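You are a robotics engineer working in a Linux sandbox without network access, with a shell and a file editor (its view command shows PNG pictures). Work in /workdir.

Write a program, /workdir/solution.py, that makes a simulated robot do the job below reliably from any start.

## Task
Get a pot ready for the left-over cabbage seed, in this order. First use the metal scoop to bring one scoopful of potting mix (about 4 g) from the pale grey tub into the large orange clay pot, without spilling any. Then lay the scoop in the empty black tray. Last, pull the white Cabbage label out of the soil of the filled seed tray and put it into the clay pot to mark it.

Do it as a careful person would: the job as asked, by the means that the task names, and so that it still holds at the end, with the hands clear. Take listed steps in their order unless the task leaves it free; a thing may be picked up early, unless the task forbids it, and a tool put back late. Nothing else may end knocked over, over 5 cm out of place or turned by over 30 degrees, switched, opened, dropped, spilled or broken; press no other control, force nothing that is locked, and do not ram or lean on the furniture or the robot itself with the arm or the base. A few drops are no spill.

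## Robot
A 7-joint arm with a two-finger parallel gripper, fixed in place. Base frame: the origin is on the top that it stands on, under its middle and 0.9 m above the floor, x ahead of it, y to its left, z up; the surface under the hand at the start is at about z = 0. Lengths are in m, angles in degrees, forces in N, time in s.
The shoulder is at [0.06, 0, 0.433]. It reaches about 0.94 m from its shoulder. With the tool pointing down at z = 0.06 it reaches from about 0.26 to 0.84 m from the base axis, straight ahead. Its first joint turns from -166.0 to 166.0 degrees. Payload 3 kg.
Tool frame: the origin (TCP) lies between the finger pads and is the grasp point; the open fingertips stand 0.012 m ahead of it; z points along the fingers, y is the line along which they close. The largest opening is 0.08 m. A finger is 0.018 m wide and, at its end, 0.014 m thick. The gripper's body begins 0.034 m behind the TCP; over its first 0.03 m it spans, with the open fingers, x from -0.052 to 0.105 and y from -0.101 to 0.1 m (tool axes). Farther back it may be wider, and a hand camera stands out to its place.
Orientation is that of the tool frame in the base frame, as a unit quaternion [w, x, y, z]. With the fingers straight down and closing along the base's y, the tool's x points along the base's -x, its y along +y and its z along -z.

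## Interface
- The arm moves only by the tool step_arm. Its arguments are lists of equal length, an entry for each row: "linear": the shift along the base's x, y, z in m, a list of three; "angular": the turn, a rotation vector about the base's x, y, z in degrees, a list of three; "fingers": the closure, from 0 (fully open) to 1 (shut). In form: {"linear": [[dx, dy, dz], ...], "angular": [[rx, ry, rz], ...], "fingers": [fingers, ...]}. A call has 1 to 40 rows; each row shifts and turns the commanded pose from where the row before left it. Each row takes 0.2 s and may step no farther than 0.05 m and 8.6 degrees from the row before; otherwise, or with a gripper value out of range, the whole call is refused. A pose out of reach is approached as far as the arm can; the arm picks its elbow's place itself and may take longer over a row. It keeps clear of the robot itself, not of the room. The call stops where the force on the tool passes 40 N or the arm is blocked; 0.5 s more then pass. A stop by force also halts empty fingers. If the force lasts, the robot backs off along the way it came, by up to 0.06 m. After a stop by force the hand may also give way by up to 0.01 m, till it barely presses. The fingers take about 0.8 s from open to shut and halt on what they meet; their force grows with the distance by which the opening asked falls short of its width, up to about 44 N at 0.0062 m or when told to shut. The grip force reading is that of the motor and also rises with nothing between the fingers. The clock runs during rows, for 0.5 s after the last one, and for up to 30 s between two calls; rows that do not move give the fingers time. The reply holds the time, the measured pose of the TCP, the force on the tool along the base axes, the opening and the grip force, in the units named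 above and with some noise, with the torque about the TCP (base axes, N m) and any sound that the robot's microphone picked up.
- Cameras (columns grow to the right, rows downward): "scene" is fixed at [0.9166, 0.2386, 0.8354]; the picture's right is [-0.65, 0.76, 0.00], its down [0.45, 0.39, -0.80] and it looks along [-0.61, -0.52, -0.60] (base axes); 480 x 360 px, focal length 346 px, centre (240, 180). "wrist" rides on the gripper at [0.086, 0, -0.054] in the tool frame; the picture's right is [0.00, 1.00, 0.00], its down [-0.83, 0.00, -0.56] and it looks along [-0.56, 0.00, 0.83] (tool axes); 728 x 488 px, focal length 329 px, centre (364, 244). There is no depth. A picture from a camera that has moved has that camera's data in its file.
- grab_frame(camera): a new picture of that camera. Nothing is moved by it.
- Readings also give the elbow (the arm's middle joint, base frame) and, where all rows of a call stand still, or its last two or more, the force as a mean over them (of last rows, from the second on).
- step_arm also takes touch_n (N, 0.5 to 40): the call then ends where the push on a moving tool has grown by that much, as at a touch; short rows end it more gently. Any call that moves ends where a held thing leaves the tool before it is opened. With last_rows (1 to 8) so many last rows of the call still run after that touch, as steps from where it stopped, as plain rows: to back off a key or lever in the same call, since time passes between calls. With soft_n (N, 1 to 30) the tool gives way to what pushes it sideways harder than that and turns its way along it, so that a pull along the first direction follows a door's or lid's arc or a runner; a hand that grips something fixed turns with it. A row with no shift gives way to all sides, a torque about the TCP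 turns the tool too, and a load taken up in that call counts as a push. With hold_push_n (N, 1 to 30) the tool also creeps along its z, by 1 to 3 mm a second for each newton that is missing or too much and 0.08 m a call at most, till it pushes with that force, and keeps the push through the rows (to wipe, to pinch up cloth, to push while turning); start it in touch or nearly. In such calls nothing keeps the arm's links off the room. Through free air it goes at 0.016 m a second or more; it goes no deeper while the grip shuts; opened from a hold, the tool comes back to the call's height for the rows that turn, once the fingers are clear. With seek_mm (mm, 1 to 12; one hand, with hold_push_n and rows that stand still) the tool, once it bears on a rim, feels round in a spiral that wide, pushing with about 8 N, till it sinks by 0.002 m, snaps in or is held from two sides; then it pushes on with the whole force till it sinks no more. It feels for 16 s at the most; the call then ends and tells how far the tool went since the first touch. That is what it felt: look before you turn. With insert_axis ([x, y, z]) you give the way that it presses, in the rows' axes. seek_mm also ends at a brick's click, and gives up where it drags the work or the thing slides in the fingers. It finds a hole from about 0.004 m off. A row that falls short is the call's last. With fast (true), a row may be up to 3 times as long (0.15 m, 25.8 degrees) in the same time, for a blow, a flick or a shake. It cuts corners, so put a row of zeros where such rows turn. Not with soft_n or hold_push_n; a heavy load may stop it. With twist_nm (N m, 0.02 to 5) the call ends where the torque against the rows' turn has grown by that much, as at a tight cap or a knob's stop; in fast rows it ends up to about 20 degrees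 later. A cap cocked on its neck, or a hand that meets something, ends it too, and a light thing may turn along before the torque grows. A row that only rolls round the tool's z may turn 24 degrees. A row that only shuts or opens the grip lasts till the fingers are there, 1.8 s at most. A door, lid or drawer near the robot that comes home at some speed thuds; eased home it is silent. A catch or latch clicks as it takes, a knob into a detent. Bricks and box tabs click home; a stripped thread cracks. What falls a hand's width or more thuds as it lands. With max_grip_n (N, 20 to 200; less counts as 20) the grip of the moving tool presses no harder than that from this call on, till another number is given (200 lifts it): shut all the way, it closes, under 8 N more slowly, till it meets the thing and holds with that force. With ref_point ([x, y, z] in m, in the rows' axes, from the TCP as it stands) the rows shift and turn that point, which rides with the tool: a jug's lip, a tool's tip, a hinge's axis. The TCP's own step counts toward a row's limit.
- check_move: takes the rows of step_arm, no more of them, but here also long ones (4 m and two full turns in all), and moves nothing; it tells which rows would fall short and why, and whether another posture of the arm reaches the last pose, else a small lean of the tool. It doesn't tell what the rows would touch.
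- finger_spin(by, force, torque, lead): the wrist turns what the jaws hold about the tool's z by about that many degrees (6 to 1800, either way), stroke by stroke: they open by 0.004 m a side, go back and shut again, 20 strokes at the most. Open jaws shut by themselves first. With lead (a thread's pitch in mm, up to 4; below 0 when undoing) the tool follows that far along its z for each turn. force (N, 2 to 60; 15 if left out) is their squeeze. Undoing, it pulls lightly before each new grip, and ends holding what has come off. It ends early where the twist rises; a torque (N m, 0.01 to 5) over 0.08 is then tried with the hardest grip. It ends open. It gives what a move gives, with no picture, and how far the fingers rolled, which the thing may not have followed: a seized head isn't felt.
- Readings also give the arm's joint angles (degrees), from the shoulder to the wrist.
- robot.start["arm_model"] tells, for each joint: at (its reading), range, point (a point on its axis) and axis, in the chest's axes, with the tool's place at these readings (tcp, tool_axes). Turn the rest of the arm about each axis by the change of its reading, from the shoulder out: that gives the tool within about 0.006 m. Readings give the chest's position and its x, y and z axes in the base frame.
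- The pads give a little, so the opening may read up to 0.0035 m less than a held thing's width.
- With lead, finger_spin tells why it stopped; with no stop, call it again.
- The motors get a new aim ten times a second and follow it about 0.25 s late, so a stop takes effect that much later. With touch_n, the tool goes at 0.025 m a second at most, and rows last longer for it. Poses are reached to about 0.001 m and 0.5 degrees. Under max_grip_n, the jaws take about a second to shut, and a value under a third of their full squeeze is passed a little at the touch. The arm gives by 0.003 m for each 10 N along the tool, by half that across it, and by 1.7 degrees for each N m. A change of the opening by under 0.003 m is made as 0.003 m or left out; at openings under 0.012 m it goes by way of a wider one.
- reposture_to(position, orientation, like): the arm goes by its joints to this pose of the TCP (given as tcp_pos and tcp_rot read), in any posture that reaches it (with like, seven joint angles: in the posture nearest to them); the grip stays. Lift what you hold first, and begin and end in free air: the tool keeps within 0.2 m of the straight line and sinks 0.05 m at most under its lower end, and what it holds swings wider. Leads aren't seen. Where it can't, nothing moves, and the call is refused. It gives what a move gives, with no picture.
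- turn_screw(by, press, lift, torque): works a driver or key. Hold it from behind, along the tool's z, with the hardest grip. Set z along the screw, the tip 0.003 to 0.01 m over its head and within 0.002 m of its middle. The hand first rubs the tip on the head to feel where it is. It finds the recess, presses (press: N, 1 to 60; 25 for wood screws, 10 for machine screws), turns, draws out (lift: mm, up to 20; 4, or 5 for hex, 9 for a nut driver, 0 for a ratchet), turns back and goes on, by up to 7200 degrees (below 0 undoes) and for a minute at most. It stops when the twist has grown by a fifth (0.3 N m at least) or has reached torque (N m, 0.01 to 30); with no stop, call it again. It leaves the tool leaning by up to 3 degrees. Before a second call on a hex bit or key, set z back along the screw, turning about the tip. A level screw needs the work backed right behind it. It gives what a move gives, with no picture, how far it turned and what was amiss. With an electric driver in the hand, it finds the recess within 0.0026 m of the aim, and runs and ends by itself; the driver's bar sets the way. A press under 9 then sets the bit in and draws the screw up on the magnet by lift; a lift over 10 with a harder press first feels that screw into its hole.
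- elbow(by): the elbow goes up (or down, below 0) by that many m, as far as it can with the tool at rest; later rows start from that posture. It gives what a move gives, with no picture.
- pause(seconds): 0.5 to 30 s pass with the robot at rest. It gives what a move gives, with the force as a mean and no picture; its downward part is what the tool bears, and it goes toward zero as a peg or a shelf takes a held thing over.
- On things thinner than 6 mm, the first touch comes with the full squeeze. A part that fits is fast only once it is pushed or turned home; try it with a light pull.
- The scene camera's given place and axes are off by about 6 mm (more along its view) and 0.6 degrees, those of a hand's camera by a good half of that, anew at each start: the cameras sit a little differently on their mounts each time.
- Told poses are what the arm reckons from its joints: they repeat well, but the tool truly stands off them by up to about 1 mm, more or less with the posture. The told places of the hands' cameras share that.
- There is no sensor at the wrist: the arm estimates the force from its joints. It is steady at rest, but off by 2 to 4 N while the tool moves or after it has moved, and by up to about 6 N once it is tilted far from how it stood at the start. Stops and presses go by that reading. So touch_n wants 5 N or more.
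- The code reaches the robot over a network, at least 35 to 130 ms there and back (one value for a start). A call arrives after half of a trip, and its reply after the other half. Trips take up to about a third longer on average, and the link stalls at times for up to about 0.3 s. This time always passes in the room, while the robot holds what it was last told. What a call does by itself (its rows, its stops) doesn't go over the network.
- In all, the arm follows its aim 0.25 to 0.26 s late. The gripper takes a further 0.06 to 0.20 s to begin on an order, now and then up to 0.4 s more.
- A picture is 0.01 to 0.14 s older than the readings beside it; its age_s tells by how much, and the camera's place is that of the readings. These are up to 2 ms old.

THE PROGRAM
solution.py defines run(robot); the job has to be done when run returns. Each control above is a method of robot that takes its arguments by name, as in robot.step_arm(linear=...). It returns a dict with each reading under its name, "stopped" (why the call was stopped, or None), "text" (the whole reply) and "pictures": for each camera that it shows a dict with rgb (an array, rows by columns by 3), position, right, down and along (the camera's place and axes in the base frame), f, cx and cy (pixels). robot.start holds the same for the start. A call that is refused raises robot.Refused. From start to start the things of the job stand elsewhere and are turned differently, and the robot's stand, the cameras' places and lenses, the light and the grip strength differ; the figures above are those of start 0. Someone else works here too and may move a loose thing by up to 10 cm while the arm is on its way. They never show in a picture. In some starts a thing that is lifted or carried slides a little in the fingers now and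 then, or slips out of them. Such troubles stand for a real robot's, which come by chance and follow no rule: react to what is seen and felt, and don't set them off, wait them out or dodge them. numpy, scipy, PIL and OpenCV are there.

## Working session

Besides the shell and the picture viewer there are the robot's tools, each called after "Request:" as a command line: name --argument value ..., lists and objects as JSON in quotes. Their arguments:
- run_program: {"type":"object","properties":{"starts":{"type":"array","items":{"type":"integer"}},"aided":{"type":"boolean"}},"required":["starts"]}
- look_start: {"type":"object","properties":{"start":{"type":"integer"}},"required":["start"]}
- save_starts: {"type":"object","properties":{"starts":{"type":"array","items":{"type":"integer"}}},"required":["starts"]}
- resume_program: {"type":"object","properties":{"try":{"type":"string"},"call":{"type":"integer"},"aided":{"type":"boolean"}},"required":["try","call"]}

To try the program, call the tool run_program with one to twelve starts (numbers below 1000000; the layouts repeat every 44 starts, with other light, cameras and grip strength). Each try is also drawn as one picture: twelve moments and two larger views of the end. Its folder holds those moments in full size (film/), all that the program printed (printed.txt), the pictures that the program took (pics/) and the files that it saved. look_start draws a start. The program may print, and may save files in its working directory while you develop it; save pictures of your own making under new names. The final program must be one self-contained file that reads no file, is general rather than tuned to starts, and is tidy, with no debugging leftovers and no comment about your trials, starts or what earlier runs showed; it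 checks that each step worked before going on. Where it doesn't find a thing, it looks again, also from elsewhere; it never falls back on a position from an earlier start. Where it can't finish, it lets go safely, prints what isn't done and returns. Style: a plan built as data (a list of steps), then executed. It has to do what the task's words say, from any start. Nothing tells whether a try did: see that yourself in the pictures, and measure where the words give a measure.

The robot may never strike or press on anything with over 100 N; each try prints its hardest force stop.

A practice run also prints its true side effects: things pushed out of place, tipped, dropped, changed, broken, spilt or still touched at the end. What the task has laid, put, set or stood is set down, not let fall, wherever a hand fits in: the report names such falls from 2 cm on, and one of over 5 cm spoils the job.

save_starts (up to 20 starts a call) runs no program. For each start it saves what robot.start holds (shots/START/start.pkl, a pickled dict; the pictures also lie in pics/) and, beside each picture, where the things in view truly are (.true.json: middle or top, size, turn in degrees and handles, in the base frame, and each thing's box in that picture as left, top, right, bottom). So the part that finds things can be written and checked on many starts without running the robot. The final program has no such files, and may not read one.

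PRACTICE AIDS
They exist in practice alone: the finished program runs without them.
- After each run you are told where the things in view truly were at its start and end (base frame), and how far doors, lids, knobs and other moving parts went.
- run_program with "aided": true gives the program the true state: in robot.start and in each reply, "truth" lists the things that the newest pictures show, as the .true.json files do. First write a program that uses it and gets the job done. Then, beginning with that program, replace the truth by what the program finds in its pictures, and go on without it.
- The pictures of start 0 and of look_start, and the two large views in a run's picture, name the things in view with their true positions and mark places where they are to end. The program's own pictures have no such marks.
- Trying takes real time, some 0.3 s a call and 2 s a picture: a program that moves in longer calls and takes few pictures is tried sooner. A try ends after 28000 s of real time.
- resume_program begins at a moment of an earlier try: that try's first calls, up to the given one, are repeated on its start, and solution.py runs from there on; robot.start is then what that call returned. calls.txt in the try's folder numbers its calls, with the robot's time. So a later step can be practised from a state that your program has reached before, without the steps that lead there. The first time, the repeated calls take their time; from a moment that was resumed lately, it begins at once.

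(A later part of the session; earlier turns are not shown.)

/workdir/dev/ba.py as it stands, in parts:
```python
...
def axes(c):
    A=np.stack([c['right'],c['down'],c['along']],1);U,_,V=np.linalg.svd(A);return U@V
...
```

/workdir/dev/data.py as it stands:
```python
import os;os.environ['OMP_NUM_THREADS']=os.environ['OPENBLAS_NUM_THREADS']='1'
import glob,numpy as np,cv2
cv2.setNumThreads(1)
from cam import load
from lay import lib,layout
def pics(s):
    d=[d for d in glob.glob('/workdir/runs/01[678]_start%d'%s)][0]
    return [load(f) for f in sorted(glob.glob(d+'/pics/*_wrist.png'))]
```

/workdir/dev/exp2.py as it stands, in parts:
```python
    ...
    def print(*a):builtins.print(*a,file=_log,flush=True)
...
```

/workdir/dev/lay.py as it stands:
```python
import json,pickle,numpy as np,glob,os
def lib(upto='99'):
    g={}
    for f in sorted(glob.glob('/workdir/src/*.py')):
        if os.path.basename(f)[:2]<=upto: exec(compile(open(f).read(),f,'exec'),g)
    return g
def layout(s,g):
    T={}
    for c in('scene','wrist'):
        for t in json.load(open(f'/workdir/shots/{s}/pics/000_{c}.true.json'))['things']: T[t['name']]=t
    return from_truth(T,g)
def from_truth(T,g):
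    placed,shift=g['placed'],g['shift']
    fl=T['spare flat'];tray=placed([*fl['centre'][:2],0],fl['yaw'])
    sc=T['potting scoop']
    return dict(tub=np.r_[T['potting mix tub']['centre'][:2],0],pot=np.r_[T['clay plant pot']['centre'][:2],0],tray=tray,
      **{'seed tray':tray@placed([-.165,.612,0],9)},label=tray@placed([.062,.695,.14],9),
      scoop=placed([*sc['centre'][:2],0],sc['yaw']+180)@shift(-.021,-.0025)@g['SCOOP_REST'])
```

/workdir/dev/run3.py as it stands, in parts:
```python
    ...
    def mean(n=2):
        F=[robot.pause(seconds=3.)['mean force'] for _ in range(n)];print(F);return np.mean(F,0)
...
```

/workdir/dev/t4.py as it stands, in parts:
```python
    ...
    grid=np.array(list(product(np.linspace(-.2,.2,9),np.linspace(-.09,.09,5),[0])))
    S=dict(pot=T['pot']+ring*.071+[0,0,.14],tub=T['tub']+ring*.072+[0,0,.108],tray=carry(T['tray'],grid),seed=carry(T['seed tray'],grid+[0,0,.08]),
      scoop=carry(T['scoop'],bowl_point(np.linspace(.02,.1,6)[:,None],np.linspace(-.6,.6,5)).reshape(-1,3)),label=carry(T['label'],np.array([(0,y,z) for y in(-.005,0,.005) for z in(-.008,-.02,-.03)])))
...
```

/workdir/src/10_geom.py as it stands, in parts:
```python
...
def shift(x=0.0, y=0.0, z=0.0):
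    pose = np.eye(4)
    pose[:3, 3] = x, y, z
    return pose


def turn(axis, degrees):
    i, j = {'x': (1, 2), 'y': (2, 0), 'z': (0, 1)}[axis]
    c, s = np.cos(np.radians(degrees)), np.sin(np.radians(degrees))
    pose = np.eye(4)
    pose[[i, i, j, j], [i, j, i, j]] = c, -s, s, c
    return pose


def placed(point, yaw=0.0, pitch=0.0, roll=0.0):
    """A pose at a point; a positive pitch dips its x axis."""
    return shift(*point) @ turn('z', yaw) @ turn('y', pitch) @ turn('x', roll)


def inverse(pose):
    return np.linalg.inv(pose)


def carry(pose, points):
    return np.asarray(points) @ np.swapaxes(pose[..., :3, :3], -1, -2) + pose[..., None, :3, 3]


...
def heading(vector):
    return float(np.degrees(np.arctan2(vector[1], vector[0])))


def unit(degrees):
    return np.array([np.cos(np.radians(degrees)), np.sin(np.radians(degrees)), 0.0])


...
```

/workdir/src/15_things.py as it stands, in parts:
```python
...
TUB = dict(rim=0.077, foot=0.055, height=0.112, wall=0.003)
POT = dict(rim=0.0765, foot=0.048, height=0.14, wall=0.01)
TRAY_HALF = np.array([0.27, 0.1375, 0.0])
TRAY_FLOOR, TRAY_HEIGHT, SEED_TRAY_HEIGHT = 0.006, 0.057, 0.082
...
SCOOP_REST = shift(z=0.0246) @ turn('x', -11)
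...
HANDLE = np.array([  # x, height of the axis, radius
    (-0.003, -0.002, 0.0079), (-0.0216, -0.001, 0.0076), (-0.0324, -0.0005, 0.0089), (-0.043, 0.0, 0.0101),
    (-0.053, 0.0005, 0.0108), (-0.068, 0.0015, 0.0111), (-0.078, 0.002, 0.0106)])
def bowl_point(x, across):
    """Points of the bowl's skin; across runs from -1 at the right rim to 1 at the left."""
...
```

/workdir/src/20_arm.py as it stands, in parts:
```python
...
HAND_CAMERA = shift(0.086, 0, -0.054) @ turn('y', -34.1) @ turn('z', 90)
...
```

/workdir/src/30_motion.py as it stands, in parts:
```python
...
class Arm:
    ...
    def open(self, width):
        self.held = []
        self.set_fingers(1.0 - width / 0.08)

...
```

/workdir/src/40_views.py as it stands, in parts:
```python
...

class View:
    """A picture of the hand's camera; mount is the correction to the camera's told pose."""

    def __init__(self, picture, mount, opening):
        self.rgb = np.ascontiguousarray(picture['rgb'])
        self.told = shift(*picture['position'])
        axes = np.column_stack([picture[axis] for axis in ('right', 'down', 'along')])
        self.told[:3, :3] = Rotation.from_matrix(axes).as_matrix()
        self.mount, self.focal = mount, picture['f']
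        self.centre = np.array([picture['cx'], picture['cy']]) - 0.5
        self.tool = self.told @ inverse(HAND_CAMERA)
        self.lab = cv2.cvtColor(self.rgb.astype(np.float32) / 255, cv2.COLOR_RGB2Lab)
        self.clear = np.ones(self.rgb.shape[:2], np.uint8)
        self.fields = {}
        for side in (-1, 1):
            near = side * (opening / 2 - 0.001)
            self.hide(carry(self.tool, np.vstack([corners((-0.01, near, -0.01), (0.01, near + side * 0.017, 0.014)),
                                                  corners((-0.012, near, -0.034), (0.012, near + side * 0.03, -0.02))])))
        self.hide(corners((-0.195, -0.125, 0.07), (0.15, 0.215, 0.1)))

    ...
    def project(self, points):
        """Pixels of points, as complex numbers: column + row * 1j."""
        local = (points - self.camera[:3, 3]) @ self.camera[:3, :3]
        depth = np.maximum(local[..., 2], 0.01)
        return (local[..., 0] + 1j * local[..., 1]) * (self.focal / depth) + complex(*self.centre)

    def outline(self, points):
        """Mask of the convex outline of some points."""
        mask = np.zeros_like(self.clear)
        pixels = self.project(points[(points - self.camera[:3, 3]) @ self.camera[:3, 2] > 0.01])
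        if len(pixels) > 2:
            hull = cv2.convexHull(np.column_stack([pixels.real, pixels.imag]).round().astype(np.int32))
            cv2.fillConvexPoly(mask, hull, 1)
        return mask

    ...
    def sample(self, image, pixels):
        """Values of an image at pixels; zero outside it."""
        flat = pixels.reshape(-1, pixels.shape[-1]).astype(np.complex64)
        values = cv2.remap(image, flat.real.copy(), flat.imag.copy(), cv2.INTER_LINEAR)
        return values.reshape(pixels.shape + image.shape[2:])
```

View /tmp/m.png

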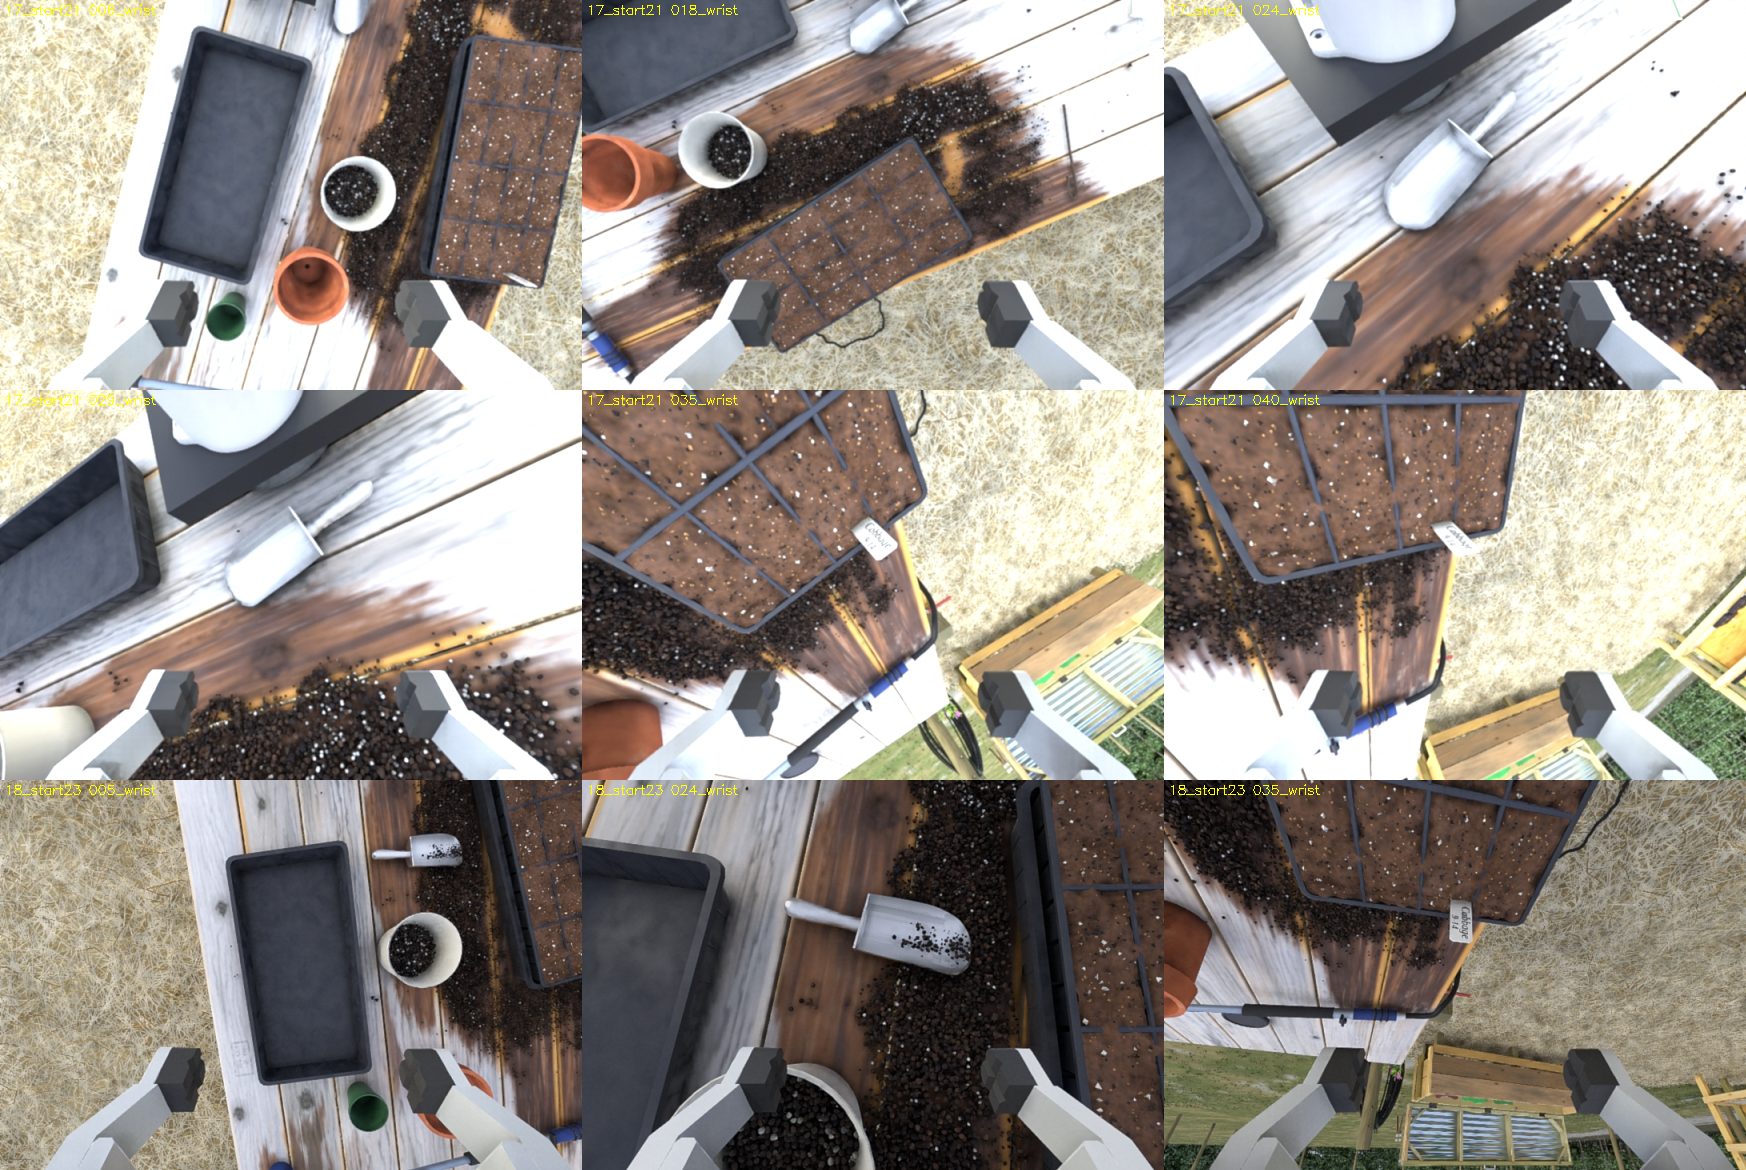

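```bash
cd /workdir && python - <<'E'
s=open('src/40_views.py').read()
s=s.replace('''class View:
    """A picture of the hand's camera; mount is the correction to the camera's told pose."""

    def __init__(self, picture, mount, opening):
        self.rgb = np.ascontiguousarray(picture['rgb'])
''','''def white_of(picture):
    """The colour of the whitest things in a picture, which always shows the white fingers."""
    pixels = picture['rgb'].reshape(-1, 3)
    least = pixels.min(axis=1)
    return np.median(pixels[least >= np.percentile(least, 94)], axis=0)


def edge_field(lab, blur):
    """Edges as complex numbers at twice the angle of their normal, measured against their surroundings."""
    smooth = cv2.GaussianBlur(lab, (0, 0), blur)
    field = (((cv2.Sobel(smooth, -1, 1, 0) + 1j * cv2.Sobel(smooth, -1, 0, 1)) * (blur / 8)) ** 2).sum(axis=-1)
    strength = np.abs(field).astype(np.float32)
    return (field / (0.4 * strength + cv2.GaussianBlur(strength, (0, 0), 2.5 * blur) + 0.4)).astype(np.complex64)


def planes(field):
    return np.stack([field.real, field.imag], axis=-1).astype(np.float32)


class View:
    """A picture of the hand's camera; mount is the correction to the camera's told pose."""

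    def __init__(self, picture, white, mount, opening):
        self.rgb = np.ascontiguousarray(picture['rgb'])
''')
s=s.replace("self.rgb.astype(np.float32) / 255, cv2","np.minimum(self.rgb / white * 0.9, 1).astype(np.float32), cv2")
s=s.replace("self.clear = np.ones(self.rgb.shape[:2], np.uint8)\n        self.fields = {}","self.clear = np.pad(np.ones(np.array(self.rgb.shape[:2]) - 6, np.float32), 3)\n        self.fields = {}")
s+='''    def edges(self, blur):
        if blur not in self.fields:
            self.fields[blur] = planes(edge_field(self.lab, blur))
        return self.fields[blur]

    def tinted(self, tint):
        if tint not in self.fields:
            self.fields[tint] = tint(*cv2.split(cv2.GaussianBlur(self.lab, (0, 0), 1.5))).astype(np.float32)
        return self.fields[tint]

    def rays(self, pixels, mount):
        """The camera's place and the unit sight lines through pixels, for a given mount."""
        camera = self.told @ mount
        lines = np.column_stack([(pixels - self.centre) / self.focal, np.ones(len(pixels))]) @ camera[:3, :3].T
        return camera[:3, 3], lines / np.linalg.norm(lines, axis=1, keepdims=True)

    def features(self):
        if 'features' not in self.fields:
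            spots, looks = cv2.SIFT_create(1500, contrastThreshold=0.02).detectAndCompute(
                cv2.cvtColor(self.rgb, cv2.COLOR_RGB2GRAY), self.clear.astype(np.uint8))
            self.fields['features'] = np.array([spot.pt for spot in spots]) - 0.25, looks
        return self.fields['features']


def nudges(amounts):
    """Poses from rows of a shift and a rotation vector in degrees."""
    poses = np.tile(np.eye(4), np.shape(amounts)[:-1] + (1, 1))
    poses[..., :3, 3] = amounts[..., :3]
    poses[..., :3, :3] = Rotation.from_rotvec(amounts[..., 3:], degrees=True).as_matrix()
    return poses


def crossing(one, other, pixels, mount):
    """By how many pixels the sight lines to the same spots miss each other, and where they pass."""
    (eye, lines), (other_eye, other_lines) = one.rays(pixels[0], mount), other.rays(pixels[1], mount)
    base, normal = other_eye - eye, np.cross(lines, other_lines)
    far = (np.cross(base, other_lines) * normal).sum(axis=1) / ((normal ** 2).sum(axis=1) + 1e-9)
    spread = np.sqrt((np.cross(base, lines) ** 2 + np.cross(base, other_lines) ** 2).sum(axis=1) + 1e-12)
    return normal @ base / spread * one.focal, eye + far[:, None] * lines


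def matched(one, other):
    """Pixels of the same spots on the bench in two views."""
    (spots, looks), (other_spots, other_looks) = one.features(), other.features()
    if min(len(spots), len(other_spots)) < 20 or np.linalg.norm((one.told - other.told)[:3, 3]) < 0.08:
        return np.zeros((2, 0, 2))
    pairs = np.array([(best.queryIdx, best.trainIdx) for best, second in cv2.BFMatcher().knnMatch(looks, other_looks, k=2)
                      if best.distance < 0.75 * second.distance], int).reshape(-1, 2)
    pixels = np.array([spots[pairs[:, 0]], other_spots[pairs[:, 1]]])
    miss, points = crossing(one, other, pixels, np.eye(4))
    return pixels[:, (np.abs(miss) < 15) & (points[:, 2] > -1.1) & (points[:, 2] < 0.16)]


def calibrated_mount(matches):
    """The correction to the camera's told pose with which the sight lines to matched spots meet."""
    scale = np.repeat([0.0035, 0.35], 3)

    def misses(amounts):
        mount = nudges(amounts * scale)
        return np.concatenate([amounts] + [crossing(one, other, pixels, mount)[0] * min(1, (30 / len(pixels[0])) ** 0.5)
                                           for one, other, pixels in matches])
    return nudges(least_squares(misses, np.zeros(6), loss='soft_l1', f_scale=0.5).x * scale)


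'''
s=s.replace("        return values.reshape(pixels.shape + image.shape[2:])\n\n\n","        return values.reshape(pixels.shape + image.shape[2:])\n\n")
s=s.replace("mask = np.zeros_like(self.clear)","mask = np.zeros(self.clear.shape, np.uint8)")
open('src/40_views.py','w').write(s)
E
cat > src/50_find.py <<'E'
# ---------------------------------------------------------------- finding things by their outlines and colours

def ramp(values, zero, one):
    return np.clip((values - zero) / (one - zero), 0, 1)


def orange(light, red, yellow):
    return ramp(red, 9, 17) * ramp(yellow, 6, 14)


def pale(light, red, yellow):
    return ramp(light, 35, 52) * ramp(np.hypot(red, yellow - 2), 14, 8)


def silver(light, red, yellow):
    return ramp(light, 25, 45) * ramp(np.hypot(red - 1, yellow + 2), 13, 7)


def black(light, red, yellow):
    return ramp(light, 52, 42) * ramp(light, 6, 12) * ramp(red + yellow, 7, 2)


def brown(light, red, yellow):
    return ramp(light, 52, 44) * ramp(light, 12, 19) * ramp(red + yellow, 6, 12)


def wire(points, radius=0.0):
    """Edges along a line of points, as rows: place, direction and the offset of the outline from the line."""
    points = np.array(points, float)
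    steps = np.diff(points, axis=0)
    radius = np.broadcast_to(radius, len(points))
    return np.column_stack([points[:-1] + steps / 2, steps / np.linalg.norm(steps, axis=1, keepdims=True),
                            (radius[:-1] + radius[1:]) / 2])


def ring(radius, height, count=48):
    return np.array([unit(angle) * radius + [0, 0, height] for angle in np.linspace(0, 360, count + 1)])


def rectangle(half_length, half_width, height, spacing=0.015, rounding=0.015):
    sides = []
    for quarter, (out, along) in enumerate(2 * [(half_length, half_width), (half_width, half_length)]):
        ends = [(out, side * (along - rounding), height) for side in (-1, 1)]
        sides.append(wire(carry(turn('z', 90 * quarter), np.linspace(*ends, int(2 * along / spacing)))))
    return np.vstack(sides)


@dataclass
class Look:
    """How a thing shows: its edges, points of its skin with their tint, and how it may lie on the bench."""
    edges: np.ndarray
    skin: np.ndarray
    tint: object
    yaws: object
    rest: np.ndarray
    freedom: tuple


def vessel_look(shape, tint):
    rim, height = shape['rim'], shape['height']
    edges = np.vstack([wire(ring(rim, height - 0.001)), wire(ring(rim - shape['wall'], height, 24))])
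    return Look(edges, ring(rim - shape['wall'] / 2 - 0.002, height - 0.002, 24), tint, [0], np.eye(4),
                (0.004, 0.004, 0, 0, 0, 0))


def tray_look(half_length, half_width, height, floor, tint):
    skin = np.array(list(product(np.linspace(-1, 1, 12) * (half_length - 0.03),
                                 np.linspace(-1, 1, 6) * (half_width - 0.03), [floor])))
    return Look(rectangle(half_length, half_width, height), skin, tint, np.arange(0, 180, 1.5), np.eye(4),
                (0.004, 0.004, 0, 0, 0, 1))


def scoop_look():
    along = np.r_[np.linspace(0, 0.108, 14), 0.114, 0.119, 0.123, 0.127, 0.129, 0.13]
    x = np.linspace(-0.012, -0.076, 13)
    axis, radius = np.column_stack([x, 0 * x, np.interp(-x, -HANDLE[:, 0], HANDLE[:, 1])]), np.interp(-x, -HANDLE[:, 0], HANDLE[:, 2])
    butt = [(-0.078 - 0.006 * np.cos(angle), 0.0106 * np.sin(angle), 0.002) for angle in np.linspace(-1.2, 1.2, 4)]
    edges = [wire(bowl_point(along, -1)), wire(bowl_point(along, 1)), wire(axis, radius), wire(axis, -radius), wire(butt),
             wire(np.linspace(bowl_point(0, -1), bowl_point(0, 1), 13))]
    skin = np.vstack([bowl_point(np.linspace(0.015, 0.1, 5)[:, None], np.linspace(-0.8, 0.8, 4)).reshape(-1, 3), axis[::2]])
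    return Look(np.vstack(edges), skin, silver, np.arange(0, 360, 4), shift(z=SCOOP_REST[2, 3]),
                (0.004, 0.004, 0, 10, 0, 3))


LOOKS = {'tub': vessel_look(TUB, pale), 'pot': vessel_look(POT, orange), 'scoop': scoop_look(),
         'tray': tray_look(*TRAY_HALF[:2], TRAY_HEIGHT, 0.03, black),
         'seed tray': tray_look(0.262, 0.1305, SEED_TRAY_HEIGHT, SEED_TRAY_HEIGHT, brown)}


def agreement(look, poses, views, blur):
    """For each pose: how well edges and tint agree with the views, and how many whole views that rests on."""
    places = carry(poses, look.edges[:, :3])
    ahead = places + look.edges[:, 3:6] @ np.swapaxes(poses[:, :3, :3], 1, 2) * 0.001
    edge, seen, tint, shown = np.zeros((4, len(poses)))
    for view in views:
        pixels = view.project(places)
        normal = (view.project(ahead) - pixels) * 1j
        normal /= np.abs(normal) + 1e-9
        depth = np.maximum((places - view.camera[:3, 3]) @ view.camera[:3, 2], 0.01)
        pixels = pixels + normal * look.edges[:, 6] * view.focal / depth
        clear = view.sample(view.clear, pixels)
        edge += (clear * (view.sample(view.edges(blur), pixels) * planes(normal ** 2)).sum(axis=-1)).mean(axis=1)
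        seen += clear.mean(axis=1)
        pixels = view.project(carry(poses, look.skin))
        clear = view.sample(view.clear, pixels)
        tint += (clear * view.sample(view.tinted(look.tint), pixels)).mean(axis=1)
        shown += clear.mean(axis=1)
    return edge / (seen + 0.15), tint / (shown + 0.02), seen


@dataclass
class Fit:
    pose: np.ndarray
    edge: float
    tint: float
    seen: float

    @property
    def score(self):
        return self.edge + self.tint - 1


def fitted(look, pose, views, freedom=None, blurs=(2, 2, 2, 1, 1, 1, 1, 1), count=160, pivot=np.eye(4)):
    """The pose near a given one that agrees best with the views, by ever narrower sampling."""
    rng = np.random.default_rng(0)
    middle, spread = np.zeros(6), np.diag(np.array(freedom or look.freedom, float))
    for blur in blurs:
        amounts = middle + rng.normal(size=(count, len(spread))) @ spread
        amounts[0] = middle
        poses = moved(pose, amounts, pivot)
        edge, tint, seen = agreement(look, poses, views, blur)
        best = np.argsort(-edge - tint)[:count // 10]
        spread = np.vstack([(amounts[best] - middle) * np.sqrt(0.6 / len(best)), spread * 0.35])
        middle = amounts[best].mean(axis=0)
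    pose = moved(pose, middle[None], pivot)
    return Fit(pose[0], *(value[0] for value in agreement(look, pose, views, blurs[-1])))


def moved(pose, amounts, pivot):
    """A pose shifted and yawed on the bench, and rolled and pitched about its own axes."""
    level = shift(*pose[:3, 3]) @ turn('z', heading(pose[:3, 0]))
    return level @ nudges(amounts * [1, 1, 1, 0, 0, 1]) @ nudges(amounts * [0, 0, 0, 1, 1, 0]) @ inverse(level) @ pose


def candidates(look, views, middle, reach, count, cell=0.004):
    """The likeliest poses on the bench within reach of a middle, by correlation with plan views."""
    axis = np.arange(-reach - 0.3 * (len(look.yaws) > 1), reach + 0.3 * (len(look.yaws) > 1), cell)
    x, y = np.meshgrid(middle[0] + axis, middle[1] + axis)

    def plan(height):
        total = np.zeros(x.shape + (4,), np.float32)
        for view in views:
            pixels = view.project(np.stack([x, y, 0 * x + height], axis=-1))
            edges = cv2.GaussianBlur(planes(edge_field(view.sample(view.lab, pixels), 0.7)), (0, 0), 0.7)
            total += np.dstack([edges, view.sample(view.tinted(look.tint), pixels), 0 * x + 1]) \
                * cv2.erode(view.sample(view.clear, pixels), None)[..., None]
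        return total / (total[..., 3:] + 0.3)

    edges, skin = carry(look.rest, look.edges[:, :3]), carry(look.rest, look.skin)
    along = look.edges[:, 3:6] @ look.rest[:3, :3].T
    normals = 1j * (along[:, 0] + 1j * along[:, 1])
    normals /= np.abs(normals) + 1e-9
    spots = np.r_[edges[:, 0] + 1j * edges[:, 1] + normals * look.edges[:, 6], skin[:, 0] + 1j * skin[:, 1]]
    heights = np.round(np.r_[edges[:, 2], skin[:, 2]] / 0.008) * 0.008
    plans = {height: cv2.split(plan(height)) for height in np.unique(heights)}
    pad = int(np.abs(spots).max() / cell) + 1
    size = len(axis) - 2 * pad
    best, best_yaw = np.full((size, size), -np.inf), np.zeros((size, size))
    for yaw in look.yaws:
        spin = np.exp(1j * np.radians(yaw))
        score = np.zeros((size, size), np.float32)
        for i, (spot, height) in enumerate(zip(np.round(spots * spin / cell), heights)):
            window = tuple(slice(pad + int(step), pad + int(step) + size) for step in (spot.imag, spot.real))
            if i < len(edges):
                weight = (normals[i] * spin) ** 2 / len(edges)
                score += plans[height][0][window] * float(weight.real) + plans[height][1][window] * float(weight.imag)
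            else:
                score += plans[height][2][window] * (0.6 / len(skin))
        best_yaw[score > best] = yaw
        best = np.maximum(best, score)
    rows, columns = np.nonzero(best == cv2.dilate(best, np.ones((9, 9))))
    order = np.argsort(-best[rows, columns])[:count]
    return [placed((x[row + pad, column + pad], y[row + pad, column + pad], 0), best_yaw[row, column]) @ look.rest
            for row, column in zip(rows[order], columns[order])]


def found(look, views, middle, reach, count=4):
    return sorted((fitted(look, pose, views) for pose in candidates(look, views, middle, reach, count)),
                  key=lambda fit: -fit.score)


E
cat > dev/t5.py <<'E'
from data import *
import sys,time
from multiprocessing import Pool
g=lib('50');globals().update(g)
def views(s):
    P=pics(s);w=white_of(P[0]);V=[View(p,w,np.eye(4),.08) for p in P]
    return V
def calib(V):
    M=[(a,b,matched(a,b)) for i,a in enumerate(V) for b in V[:i]];M=[m for m in M if m[2].shape[1]>=12]
    return calibrated_mount(M),M
def err(p,T):
    T=shift(*T) if T.shape==(3,) else T
    d=inverse(shift(*T[:3,3])@turn('z',heading(T[:3,0])))@p
    return '%5.1f %5.1f %6.1f'%(d[0,3]*1e3,d[1,3]*1e3,heading(d[:3,0]))
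def one(s):
    V=views(s);T=layout(s,g);t=time.time();m,M=calib(V[:4]);o='%2d '%s
    for v in V:v.mount=m
    for k in sys.argv[1].split(','):
        t=time.time();F=found(LOOKS[k],V[:4],(.3,0),.85);f=F[0]
        o+='| %s %s e%.2f t%.2f s%.1f nx%.2f %.1fs'%(k,err(f.pose,T[k]),f.edge,f.tint,f.seen,F[1].score,time.time()-t)
    return o
if __name__=='__main__':
  with Pool(2) as p:
    for r in p.imap(one,[int(a) for a in sys.argv[2:]] or range(32)):print(r,flush=True)
E
cd dev && python t5.py "tub,pot,scoop,tray,seed tray" 0 3 21 23
```

```text
multiprocessing.pool.RemoteTraceback: 
"""
Traceback (most recent call last):
  File "/workdir/dev/t5.py", line 16, in one
    V=views(s);T=layout(s,g);t=time.time();m,M=calib(V[:4]);o='%2d '%s
  File "/workdir/dev/t5.py", line 6, in views
    P=pics(s);w=white_of(P[0]);V=[View(p,w,np.eye(4),.08) for p in P]
                                  ~~~~^^^^^^^^^^^^^^^^^^^
  File "/workdir/src/40_views.py", line 53, in __init__
    self.hide(carry(self.tool, np.vstack([corners((-0.01, near, -0.01), (0.01, near + side * 0.017, 0.014)),
    ~~~~~~~~~^^^^^^^^^^^^^^^^^^^^^^^^^^^^^^^^^^^^^^^^^^^^^^^^^^^^^^^^^^^^^^^^^^^^^^^^^^^^^^^^^^^^^^^^^^^^^^^
  File "/workdir/src/40_views.py", line 77, in hide
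    self.clear &= 1 - cv2.dilate(self.outline(points), np.ones((7, 7), np.uint8))
TypeError: ufunc 'bitwise_and' not supported for the input types, and the inputs could not be safely coerced to any supported types according to the casting rule ''safe''
"""

The above exception was the direct cause of the following exception:

Traceback (most recent call last):
  File "/workdir/dev/t5.py", line 24, in <module>
    for r in p.imap(one,[int(a) for a in sys.argv[2:]] or range(32)):print(r,flush=True)
             ~~~~~~^^^^^^^^^^^^^^^^^^^^^^^^^^^^^^^^^^^^^^^^^^^^^^^^^
TypeError: ufunc 'bitwise_and' not supported for the input types, and the inputs could not be safely coerced to any supported types according to the casting rule ''safe''
```

```bash
cd /workdir && sed -i 's/self.clear &= 1 - cv2/self.clear *= 1 - cv2/' src/40_views.py && cd dev && python t5.py "tub,pot,scoop,tray,seed tray" 0 3 21 23 2>&1 | tail -20
```

```text
 0 | tub  -1.0   0.3    0.0 e0.67 t0.88 s3.7 nx0.20 0.4s| pot   0.7   0.8    0.0 e0.59 t0.99 s1.4 nx-0.64 0.3s| scoop   0.5  -0.1    0.9 e0.81 t0.97 s2.7 nx0.27 2.4s| tray   0.1   0.4 -180.0 e1.00 t0.92 s2.5 nx0.60 2.4s| seed tray  -1.0  -2.5  180.0 e0.84 t0.77 s2.5 nx0.37 2.2s
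 3 | tub   0.4   5.6    0.0 e0.48 t0.86 s4.0 nx0.18 0.4s| pot   6.1  -0.9    0.0 e0.56 t0.99 s2.2 nx-0.52 0.3s| scoop   0.5  -0.4    1.7 e0.68 t0.91 s2.0 nx0.28 2.4s| tray  -2.2   0.4   -0.2 e0.59 t0.93 s2.8 nx0.40 2.5s| seed tray  -3.4   4.6    0.1 e0.74 t0.80 s2.0 nx0.36 2.1s
21 | tub   3.1  -2.5    0.0 e0.59 t0.88 s3.8 nx0.14 0.4s| pot   1.4  -0.4    0.0 e0.62 t0.98 s3.0 nx-0.67 0.3s| scoop   5.9  23.3  -13.3 e0.50 t0.92 s1.7 nx0.35 2.3s| tray   1.5   1.7 -179.9 e0.99 t0.99 s2.7 nx0.62 2.4s| seed tray   0.2  -1.4 -179.4 e0.86 t0.66 s2.5 nx0.39 2.1s
23 | tub   0.2   0.8    0.0 e0.65 t0.87 s3.0 nx0.06 0.4s| pot   0.8  -3.2    0.0 e0.67 t0.97 s0.7 nx-0.76 0.3s| scoop  -0.6   1.2   -0.5 e0.91 t0.86 s3.0 nx0.26 2.3s| tray  -0.4  -0.0   -0.2 e0.99 t0.94 s3.6 nx0.61 2.4s| seed tray   0.7   6.9   -0.1 e0.72 t0.98 s1.3 nx0.30 2.2s
```

```bash
cd /workdir/dev && cat > t6.py <<'E'
from t5 import *
def vec(m):return '%5.1f %5.1f %5.1f |%5.2f %5.2f %5.2f'%(*m[:3,3]*1e3,*Rotation.from_matrix(m[:3,:3]).as_rotvec(degrees=True))
def one(s):
    V=views(s);T=layout(s,g);m4,M4=calib(V[:4]);m,M=calib(V)
    r=np.concatenate([crossing(a,b,p,m)[0] for a,b,p in M]);r0=np.concatenate([crossing(a,b,p,m)[0] for a,b,p in M if b is V[0]]+[[0]])
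    def zs(m,M):
        z=np.concatenate([crossing(a,b,p,m)[1][:,2] for a,b,p in M]);z=z[abs(z)<.02];return np.percentile(z,[25,50,75]).round(4)*1e3
    d=nudges(np.zeros(6));
    return '%2d m4 %s  m8 %s  n%d/%d res %.2f %.2f z4 %s z8 %s'%(s,vec(m4),vec(m),sum(p.shape[1] for _,_,p in M4),len(r),np.median(abs(r)),np.median(abs(r0)),zs(m4,M4),zs(m,M))
with Pool(2) as p:
    for r in p.imap(one,range(32)):print(r,flush=True)
E
python t6.py
```

```text
 0 m4   2.2  -0.2  -0.3 |-0.09  0.08  0.02  m8   2.0  -0.1  -0.5 |-0.11  0.08  0.06  n221/500 res 0.18 0.19 z4 [-1.3 -0.5  0.6] z8 [-0.9  0.3  2.1]
 1 m4  -0.1  -0.6   0.7 | 0.16  0.04  0.10  m8   1.7   0.6  -3.6 | 0.19  0.08 -0.13  n295/568 res 0.16 0.21 z4 [-1.7  0.4  2.1] z8 [1.4 3.9 6.6]
 2 m4   0.5  -0.6   0.0 | 0.09  0.00 -0.17  m8  -0.0   0.8  -2.4 | 0.26  0.02 -0.20  n232/578 res 0.17 0.17 z4 [-3.9 -2.4  0.9] z8 [1.  2.8 5.2]
 3 m4  -2.1  -0.1  -5.7 | 0.08  0.09  0.06  m8  -3.0   0.1  -0.1 | 0.10  0.07  0.16  n86/234 res 0.23 0.30 z4 [3.8 6.1 7.4] z8 [0.3 2.2 4.9]
 4 m4  -0.3   0.9  -0.1 | 0.45 -0.08 -0.35  m8  -1.4   2.8  -0.2 | 0.58 -0.08 -0.23  n239/347 res 0.16 0.17 z4 [-0.2  0.3  1.5] z8 [-0.2  2.1  4.9]
 5 m4  -1.1   2.3   2.0 | 0.33 -0.04 -0.04  m8  -1.5   2.7  -1.3 | 0.30 -0.06  0.05  n193/549 res 0.22 0.23 z4 [-1.   0.8  3.9] z8 [1.7 4.3 7.6]
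 6 m4  -3.4  -3.2  -2.0 | 0.16 -0.03 -0.18  m8  -1.8  -1.7  -4.1 | 0.23  0.01 -0.38  n294/490 res 0.19 0.30 z4 [-4.6 -2.7 -0.3] z8 [-2.1  0.1  4.2]
 7 m4  -0.5   0.1  -1.9 |-0.14 -0.06  0.24  m8  -0.3  -0.5  -2.3 |-0.22 -0.06  0.22  n137/324 res 0.17 0.21 z4 [-2.  -1.3  1.4] z8 [-1.8 -0.4  2.7]
 8 m4  -0.3   2.1   1.0 |-0.09 -0.04 -0.04  m8   0.4   1.4   1.4 |-0.14 -0.06 -0.08  n150/355 res 0.23 0.25 z4 [-0.   1.5  3.5] z8 [-0.9  0.7  2.4]
 9 m4   1.7  -0.6   0.4 | 0.07 -0.33  0.18  m8   0.6  -3.5   0.7 | 0.06 -0.34  0.29  n85/225 res 0.15 0.29 z4 [-2.5  0.3  1.9] z8 [-4.2  1.5  4.2]
10 m4  -1.3   0.5   3.1 |-0.27 -0.05  0.37  m8   1.2  -0.4   7.0 |-0.29 -0.02  0.07  n160/334 res 0.21 0.26 z4 [2.8 3.5 4.7] z8 [-0.5  1.   3.6]
11 m4  -0.4   0.3  -0.2 | 0.06  0.01 -0.11  m8   0.1  -0.5  -1.4 | 0.12 -0.00 -0.09  n126/359 res 0.22 0.19 z4 [-1.   1.   2.9] z8 [0.6 2.4 4.9]
12 m4  -6.2  -0.1   0.8 |-0.04 -0.02 -0.04  m8  -3.0   1.4   2.2 | 0.13  0.08 -0.54  n117/372 res 0.19 0.21 z4 [2.4 4.8 7.7] z8 [0.  0.9 3.1]
13 m4  -0.2   2.4  -0.3 | 0.15 -0.56  0.32  m8   3.7   1.4   1.7 | 0.08 -0.58 -0.01  n137/350 res 0.28 0.52 z4 [0.2 1.4 4.4] z8 [-1.4  0.6  3.3]
14 m4  -3.1  -1.0  -0.6 | 0.08 -0.13 -0.12  m8  -3.6   0.0  -0.5 | 0.14 -0.12 -0.08  n211/340 res 0.15 0.18 z4 [0.3 2.  3.7] z8 [-0.3  1.3  3.6]
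15 m4   2.0  -0.1   0.7 | 0.03  0.15  0.30  m8   2.5   0.3  -0.4 |-0.03  0.18  0.41  n149/242 res 0.20 0.23 z4 [-3.7 -1.5  0.8] z8 [-0.4  1.3  4.3]
16 m4  -0.4   0.0   3.0 | 0.24 -0.09 -0.13  m8  -0.6   1.8   1.1 | 0.28 -0.08 -0.11  n366/786 res 0.18 0.23 z4 [0.4 1.9 3.7] z8 [0.7 2.1 4.4]
17 m4  -1.2  -1.5  -5.4 |-0.01  0.22 -0.16  m8   0.4  -1.0  -2.3 | 0.03  0.21 -0.29  n148/269 res 0.21 0.30 z4 [-0.4  0.5  2.4] z8 [-2.1  0.1  3.3]
18 m4  -0.1  -2.3  -4.9 | 0.14 -0.03 -0.13  m8   0.4  -1.5  -5.0 | 0.15 -0.03 -0.21  n190/337 res 0.19 0.18 z4 [1.2 2.5 3.2] z8 [0.  1.7 3.3]
19 m4  -2.6  -0.3  -4.6 |-0.00 -0.05 -0.14  m8  -2.0  -1.6  -3.3 | 0.06 -0.06 -0.14  n131/269 res 0.29 0.26 z4 [-2.5 -1.1  0.7] z8 [-1.5  0.3  2.4]
20 m4  -0.0  -0.5  -2.5 |-0.02  0.26  0.11  m8   1.3   0.5  -3.3 | 0.09  0.26 -0.03  n161/481 res 0.30 0.36 z4 [-1.5  1.4  3.7] z8 [-0.1  2.1  5.6]
21 m4  -1.9  -1.6  -0.1 | 0.01 -0.22 -0.08  m8  -1.7  -3.3  -1.2 |-0.14 -0.27 -0.02  n76/300 res 0.15 0.10 z4 [-1.1  0.9  5. ] z8 [0.2 2.1 4.5]
22 m4   2.8   0.3   1.2 | 0.19 -0.37  0.36  m8   3.6  -0.8   1.4 | 0.14 -0.36  0.26  n184/319 res 0.22 0.21 z4 [-0.   0.8  1.7] z8 [-0.7  0.8  2.8]
23 m4  -3.2  -0.7  -3.0 |-0.14 -0.45 -0.09  m8  -4.3   2.2  -3.0 | 0.02 -0.33 -0.18  n125/372 res 0.17 0.47 z4 [0.7 2.5 5.2] z8 [1.3 4.6 6.9]
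24 m4  -3.0  -0.8   0.8 |-0.01  0.05  0.05  m8  -2.9  -0.4   0.2 | 0.00  0.04  0.06  n97/271 res 0.22 0.33 z4 [0.2 1.  2.5] z8 [0.2 1.8 5.2]
25 m4   1.3  -0.6   0.8 | 0.27 -0.07 -0.09  m8   1.2  -1.5   6.2 | 0.17 -0.09 -0.08  n192/450 res 0.14 0.08 z4 [ 8.   9.4 11.2] z8 [0.3 1.9 4.3]
26 m4  -0.9  -0.2   4.1 | 0.17 -0.30 -0.17  m8  -1.1   0.2   6.4 | 0.16 -0.32 -0.08  n253/487 res 0.19 0.39 z4 [3.8 5.  6.5] z8 [1.  2.6 4.8]
27 m4   4.0  -0.9  -1.8 | 0.01 -0.12 -0.35  m8   2.5   0.5  -6.0 | 0.06 -0.15 -0.18  n107/308 res 0.19 0.27 z4 [-3.  -1.8 -0.3] z8 [0.1 1.6 3.4]
28 m4   0.4  -0.5  -0.2 | 0.10  0.26  0.13  m8  -1.6  -0.3   7.7 | 0.25  0.21  0.37  n143/302 res 0.27 0.71 z4 [ 7.2  8.9 10.5] z8 [1.1 2.8 7. ]
29 m4  -0.1  -0.4  -0.3 | 0.11  0.07  0.07  m8   0.8  -1.0   2.1 | 0.15  0.05 -0.00  n111/397 res 0.21 0.17 z4 [0.3 2.1 3.9] z8 [0.4 2.6 4.6]
30 m4  -1.3  -1.0   0.5 |-0.04  0.27  0.01  m8  -2.2  -2.3   1.8 |-0.15  0.23  0.19  n127/488 res 0.19 0.14 z4 [1.9 2.9 4.7] z8 [1.5 4.1 6.6]
31 m4  -0.5   1.6  -1.2 |-0.13  0.15  0.33  m8  -1.5  -0.7  -2.1 |-0.12  0.15  0.39  n161/523 res 0.20 0.17 z4 [-3.4 -1.8  2.1] z8 [1.2 3.8 6.2]
```

```bash
cd /workdir/dev && cat > t7.py <<'E'
from t5 import *
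import re,ast
ims=[];R=[]
for s in range(32):
    P=pics(s);d=glob.glob('/workdir/runs/01[678]_start%d'%s)[0];f=d+'/log.txt' if os.path.exists(d+'/log.txt') else d+'/printed.txt'
    L=open(f).read().splitlines();o=[]
    for i,l in enumerate(L):
        if l.startswith('SHOT'):
            pos,q=[ast.literal_eval(x) for x in re.findall(r'\[.*?\]',L[i-1])[:2]];T=shift(*pos);T[:3,:3]=Rotation.from_quat(np.roll(q,-1)).as_matrix()
            v=View(P[len(o)+1],np.ones(3)*255,np.eye(4),.08);m=inverse(T@HAND_CAMERA)@v.told;o.append(np.r_[m[:3,3]*1e3,Rotation.from_matrix(m[:3,:3]).as_rotvec(degrees=True)])
    if s%4==0:print(s,P[0]['f'],np.mean(o,0).round(2),np.std(o,0).round(2))
    if s in(0,10,25,28):
        im=np.mean([p['rgb'] for p in P],0).astype('u1')[320:488,0:728,::-1];ims.append(cv2.resize(im,None,fx=2.2,fy=2.2,interpolation=cv2.INTER_CUBIC))
cv2.imwrite('/tmp/m.png',np.vstack(ims));print([pics(s)[0]['f'] for s in range(32)])
E
python t7.py
```

```text
0 329.3 [-0.21 -0.28 -0.2  -0.08 -0.05 -0.  ] [0.39 0.3  0.28 0.06 0.06 0.04]
4 329.3 [-0.53 -0.08 -0.47 -0.09  0.04 -0.03] [0.37 0.39 0.29 0.03 0.03 0.05]
8 329.3 [-0.22 -0.93 -0.28 -0.16 -0.09  0.14] [0.22 0.42 0.15 0.05 0.08 0.06]
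12 329.3 [ 0.04 -0.09 -0.39 -0.15  0.01 -0.08] [0.39 0.15 0.37 0.03 0.06 0.04]
16 329.3 [-0.53 -0.17 -0.4  -0.13  0.    0.  ] [0.49 0.31 0.54 0.05 0.06 0.04]
20 329.3 [-0.51 -0.49 -0.37 -0.1  -0.    0.  ] [0.21 0.4  0.32 0.06 0.04 0.04]
24 329.3 [ 0.07 -0.13 -0.26 -0.08 -0.01 -0.07] [0.46 0.26 0.43 0.05 0.06 0.07]
28 329.3 [-0.42 -1.05 -0.4  -0.13  0.    0.04] [0.23 0.37 0.17 0.04 0.05 0.07]
[329.3, 329.3, 329.3, 329.3, 329.3, 329.3, 329.3, 329.3, 329.3, 329.3, 329.3, 329.3, 329.3, 329.3, 329.3, 329.3, 329.3, 329.3, 329.3, 329.3, 329.3, 329.3, 329.3, 329.3, 329.3, 329.3, 329.3, 329.3, 329.3, 329.3, 329.3, 329.3]
```

View /tmp/m.png

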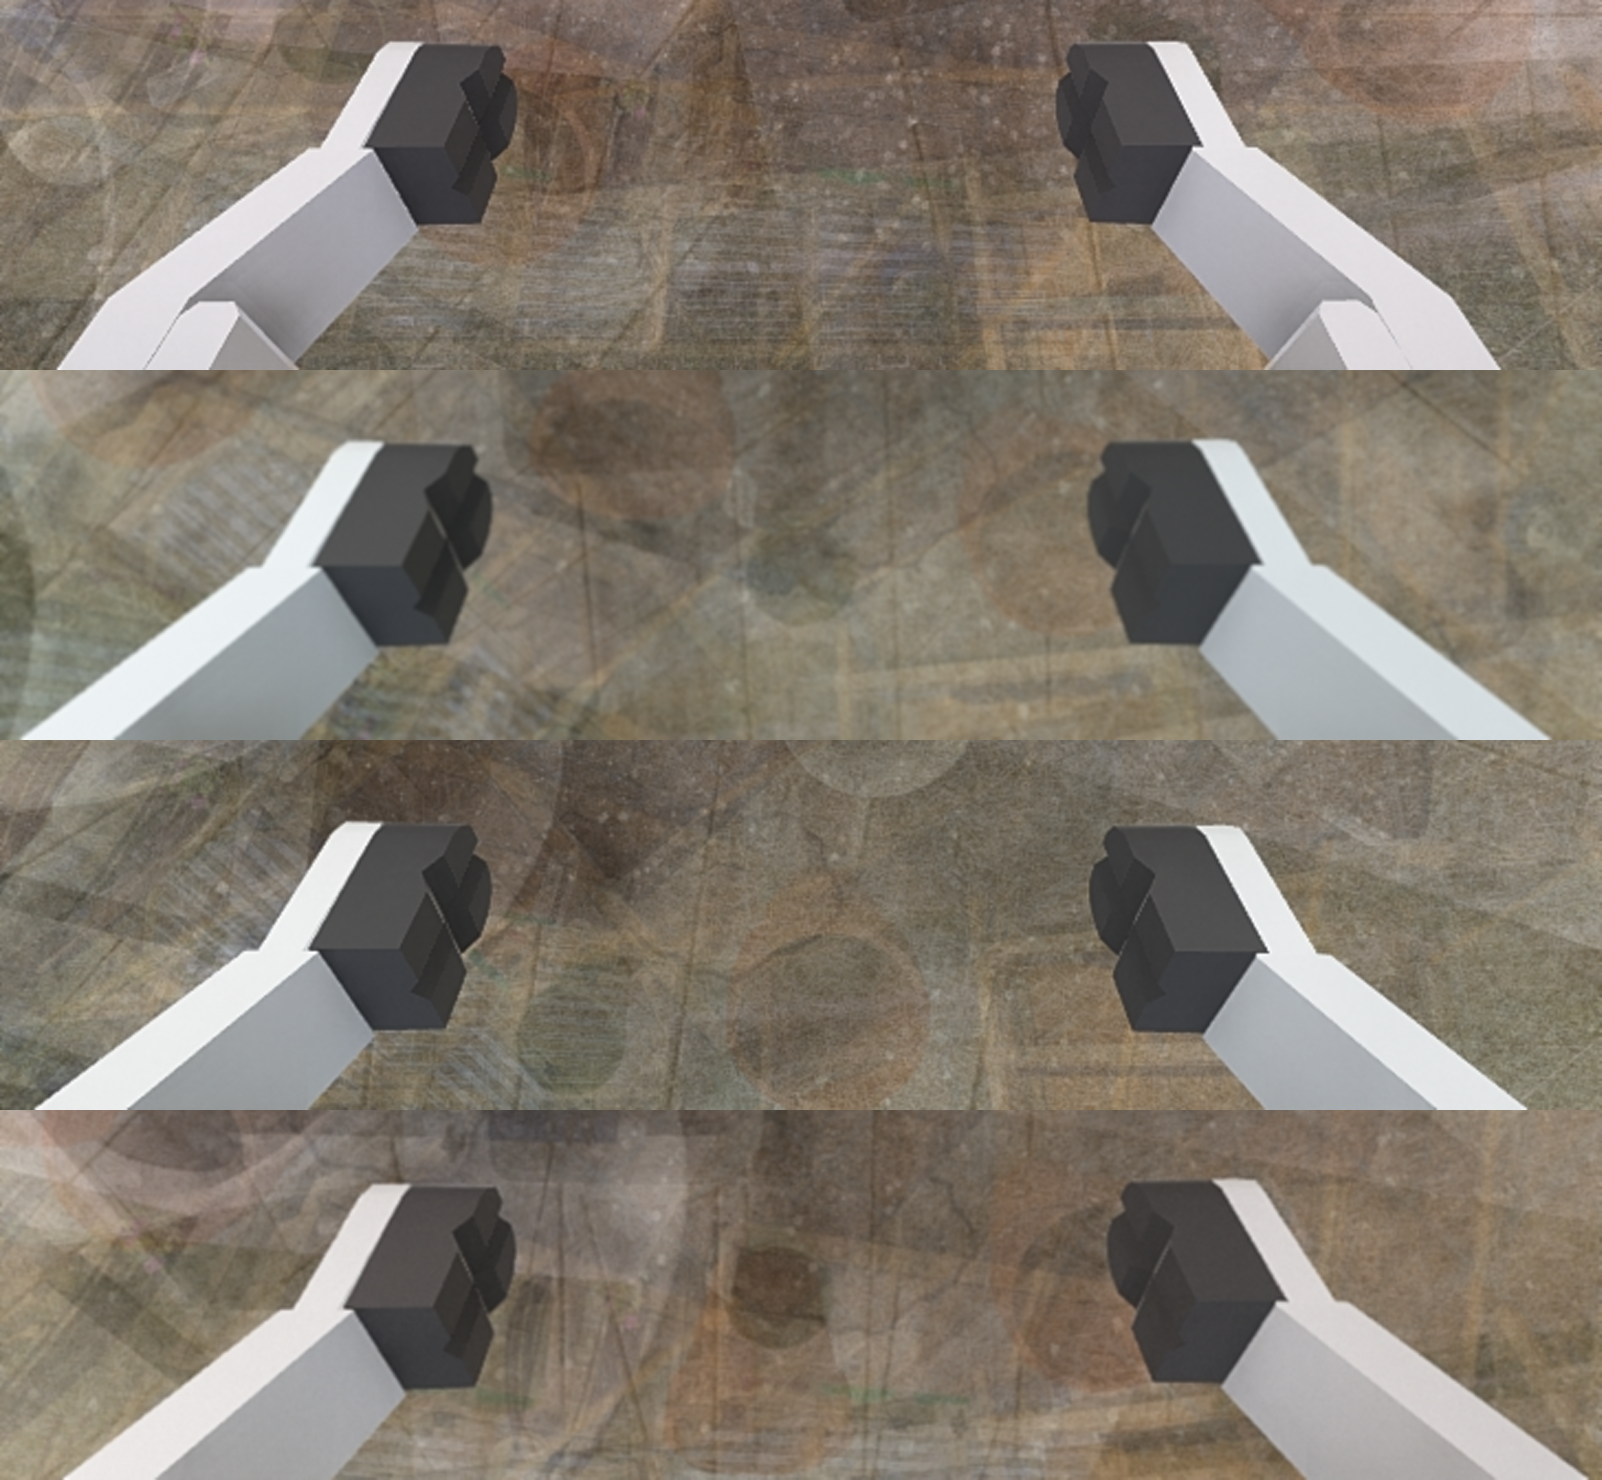

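```bash
cd /workdir/dev && cat > t8.py <<'E'
from t5 import *
HC=shift(.086,0,-.054)@turn('y',-34.1)@turn('z',90)@nudges(np.array([0,0,-.0003,-.11,0,0]))
print(HC.round(4))
cam=HC@nudges(np.array([.002,-.0001,-.0005,-.11,.08,.06]))
def bp(u,v,x):
    u=(u+.5)/2.2-.5;v=(v+.5)/2.2-.5+320;r=cam[:3,:3]@[(u-363.5)/329.3,(v-243.5)/329.3,1];return (cam[:3,3]+r*(x-cam[0,3])/r[0])*1e3
for n,l,r,x in [('pad outer tip',(420,43),(1149,42),.0088),('pad inner tip',(500,45),(1072,45),.0088),('pad inner base',(445,146),(1124,145),.0088),('pad outer base',(367,146),(1201,145),.0088),
  ('pad bot outer',(418,223),(1153,222),-.0088),('pad bot inner',(482,223),(1089,221),-.0088),('white tip',(390,42),(1184,42),.0088),('white base',(322,148),(1243,147),.0088),
  ('arm a',(310,149),(1256,148),.0088),('arm b',(108,297),(1452,298),.0105),('ridge a',(372,151),(1194,150),.0088),('ridge b',(188,297),(1374,300),.0105),('under b',(295,360),(1272,358),-.0105)]:
    print(n,bp(*l,x).round(1),bp(*r,x).round(1))
E
python t8.py
```

```text
[[ 0.     -0.827  -0.5622  0.0862]
 [ 1.      0.      0.      0.    ]
 [ 0.     -0.5622  0.827  -0.0542]
 [ 0.      0.      0.      1.    ]]
pad outer tip [  8.8 -48.6   9.5] [ 8.8 48.7  9.5]
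pad inner tip [  8.8 -37.9   9.1] [ 8.8 38.3  9. ]
pad inner base [  8.8 -39.3  -5.5] [ 8.8 39.8 -5.5]
pad outer base [  8.8 -48.4  -5.4] [ 8.8 48.8 -5.5]
pad bot outer [ -8.8 -47.8  -5.2] [-8.8 48.1 -5.3]
pad bot inner [ -8.8 -39.4  -5.2] [-8.8 39.8 -5.1]
white tip [  8.8 -52.7   9.7] [ 8.8 53.4  9.5]
white base [  8.8 -53.5  -5.7] [ 8.8 53.6 -5.7]
arm a [  8.8 -54.8  -5.8] [ 8.8 55.  -5.9]
arm b [ 10.5 -64.4 -22.2] [ 10.5  64.5 -22.5]
ridge a [  8.8 -47.5  -6.1] [ 8.8 47.7 -6.1]
ridge b [ 10.5 -56.7 -22.2] [ 10.5  56.9 -22.7]
under b [-10.5 -56.  -19.9] [-10.5  56.4 -19.9]
```

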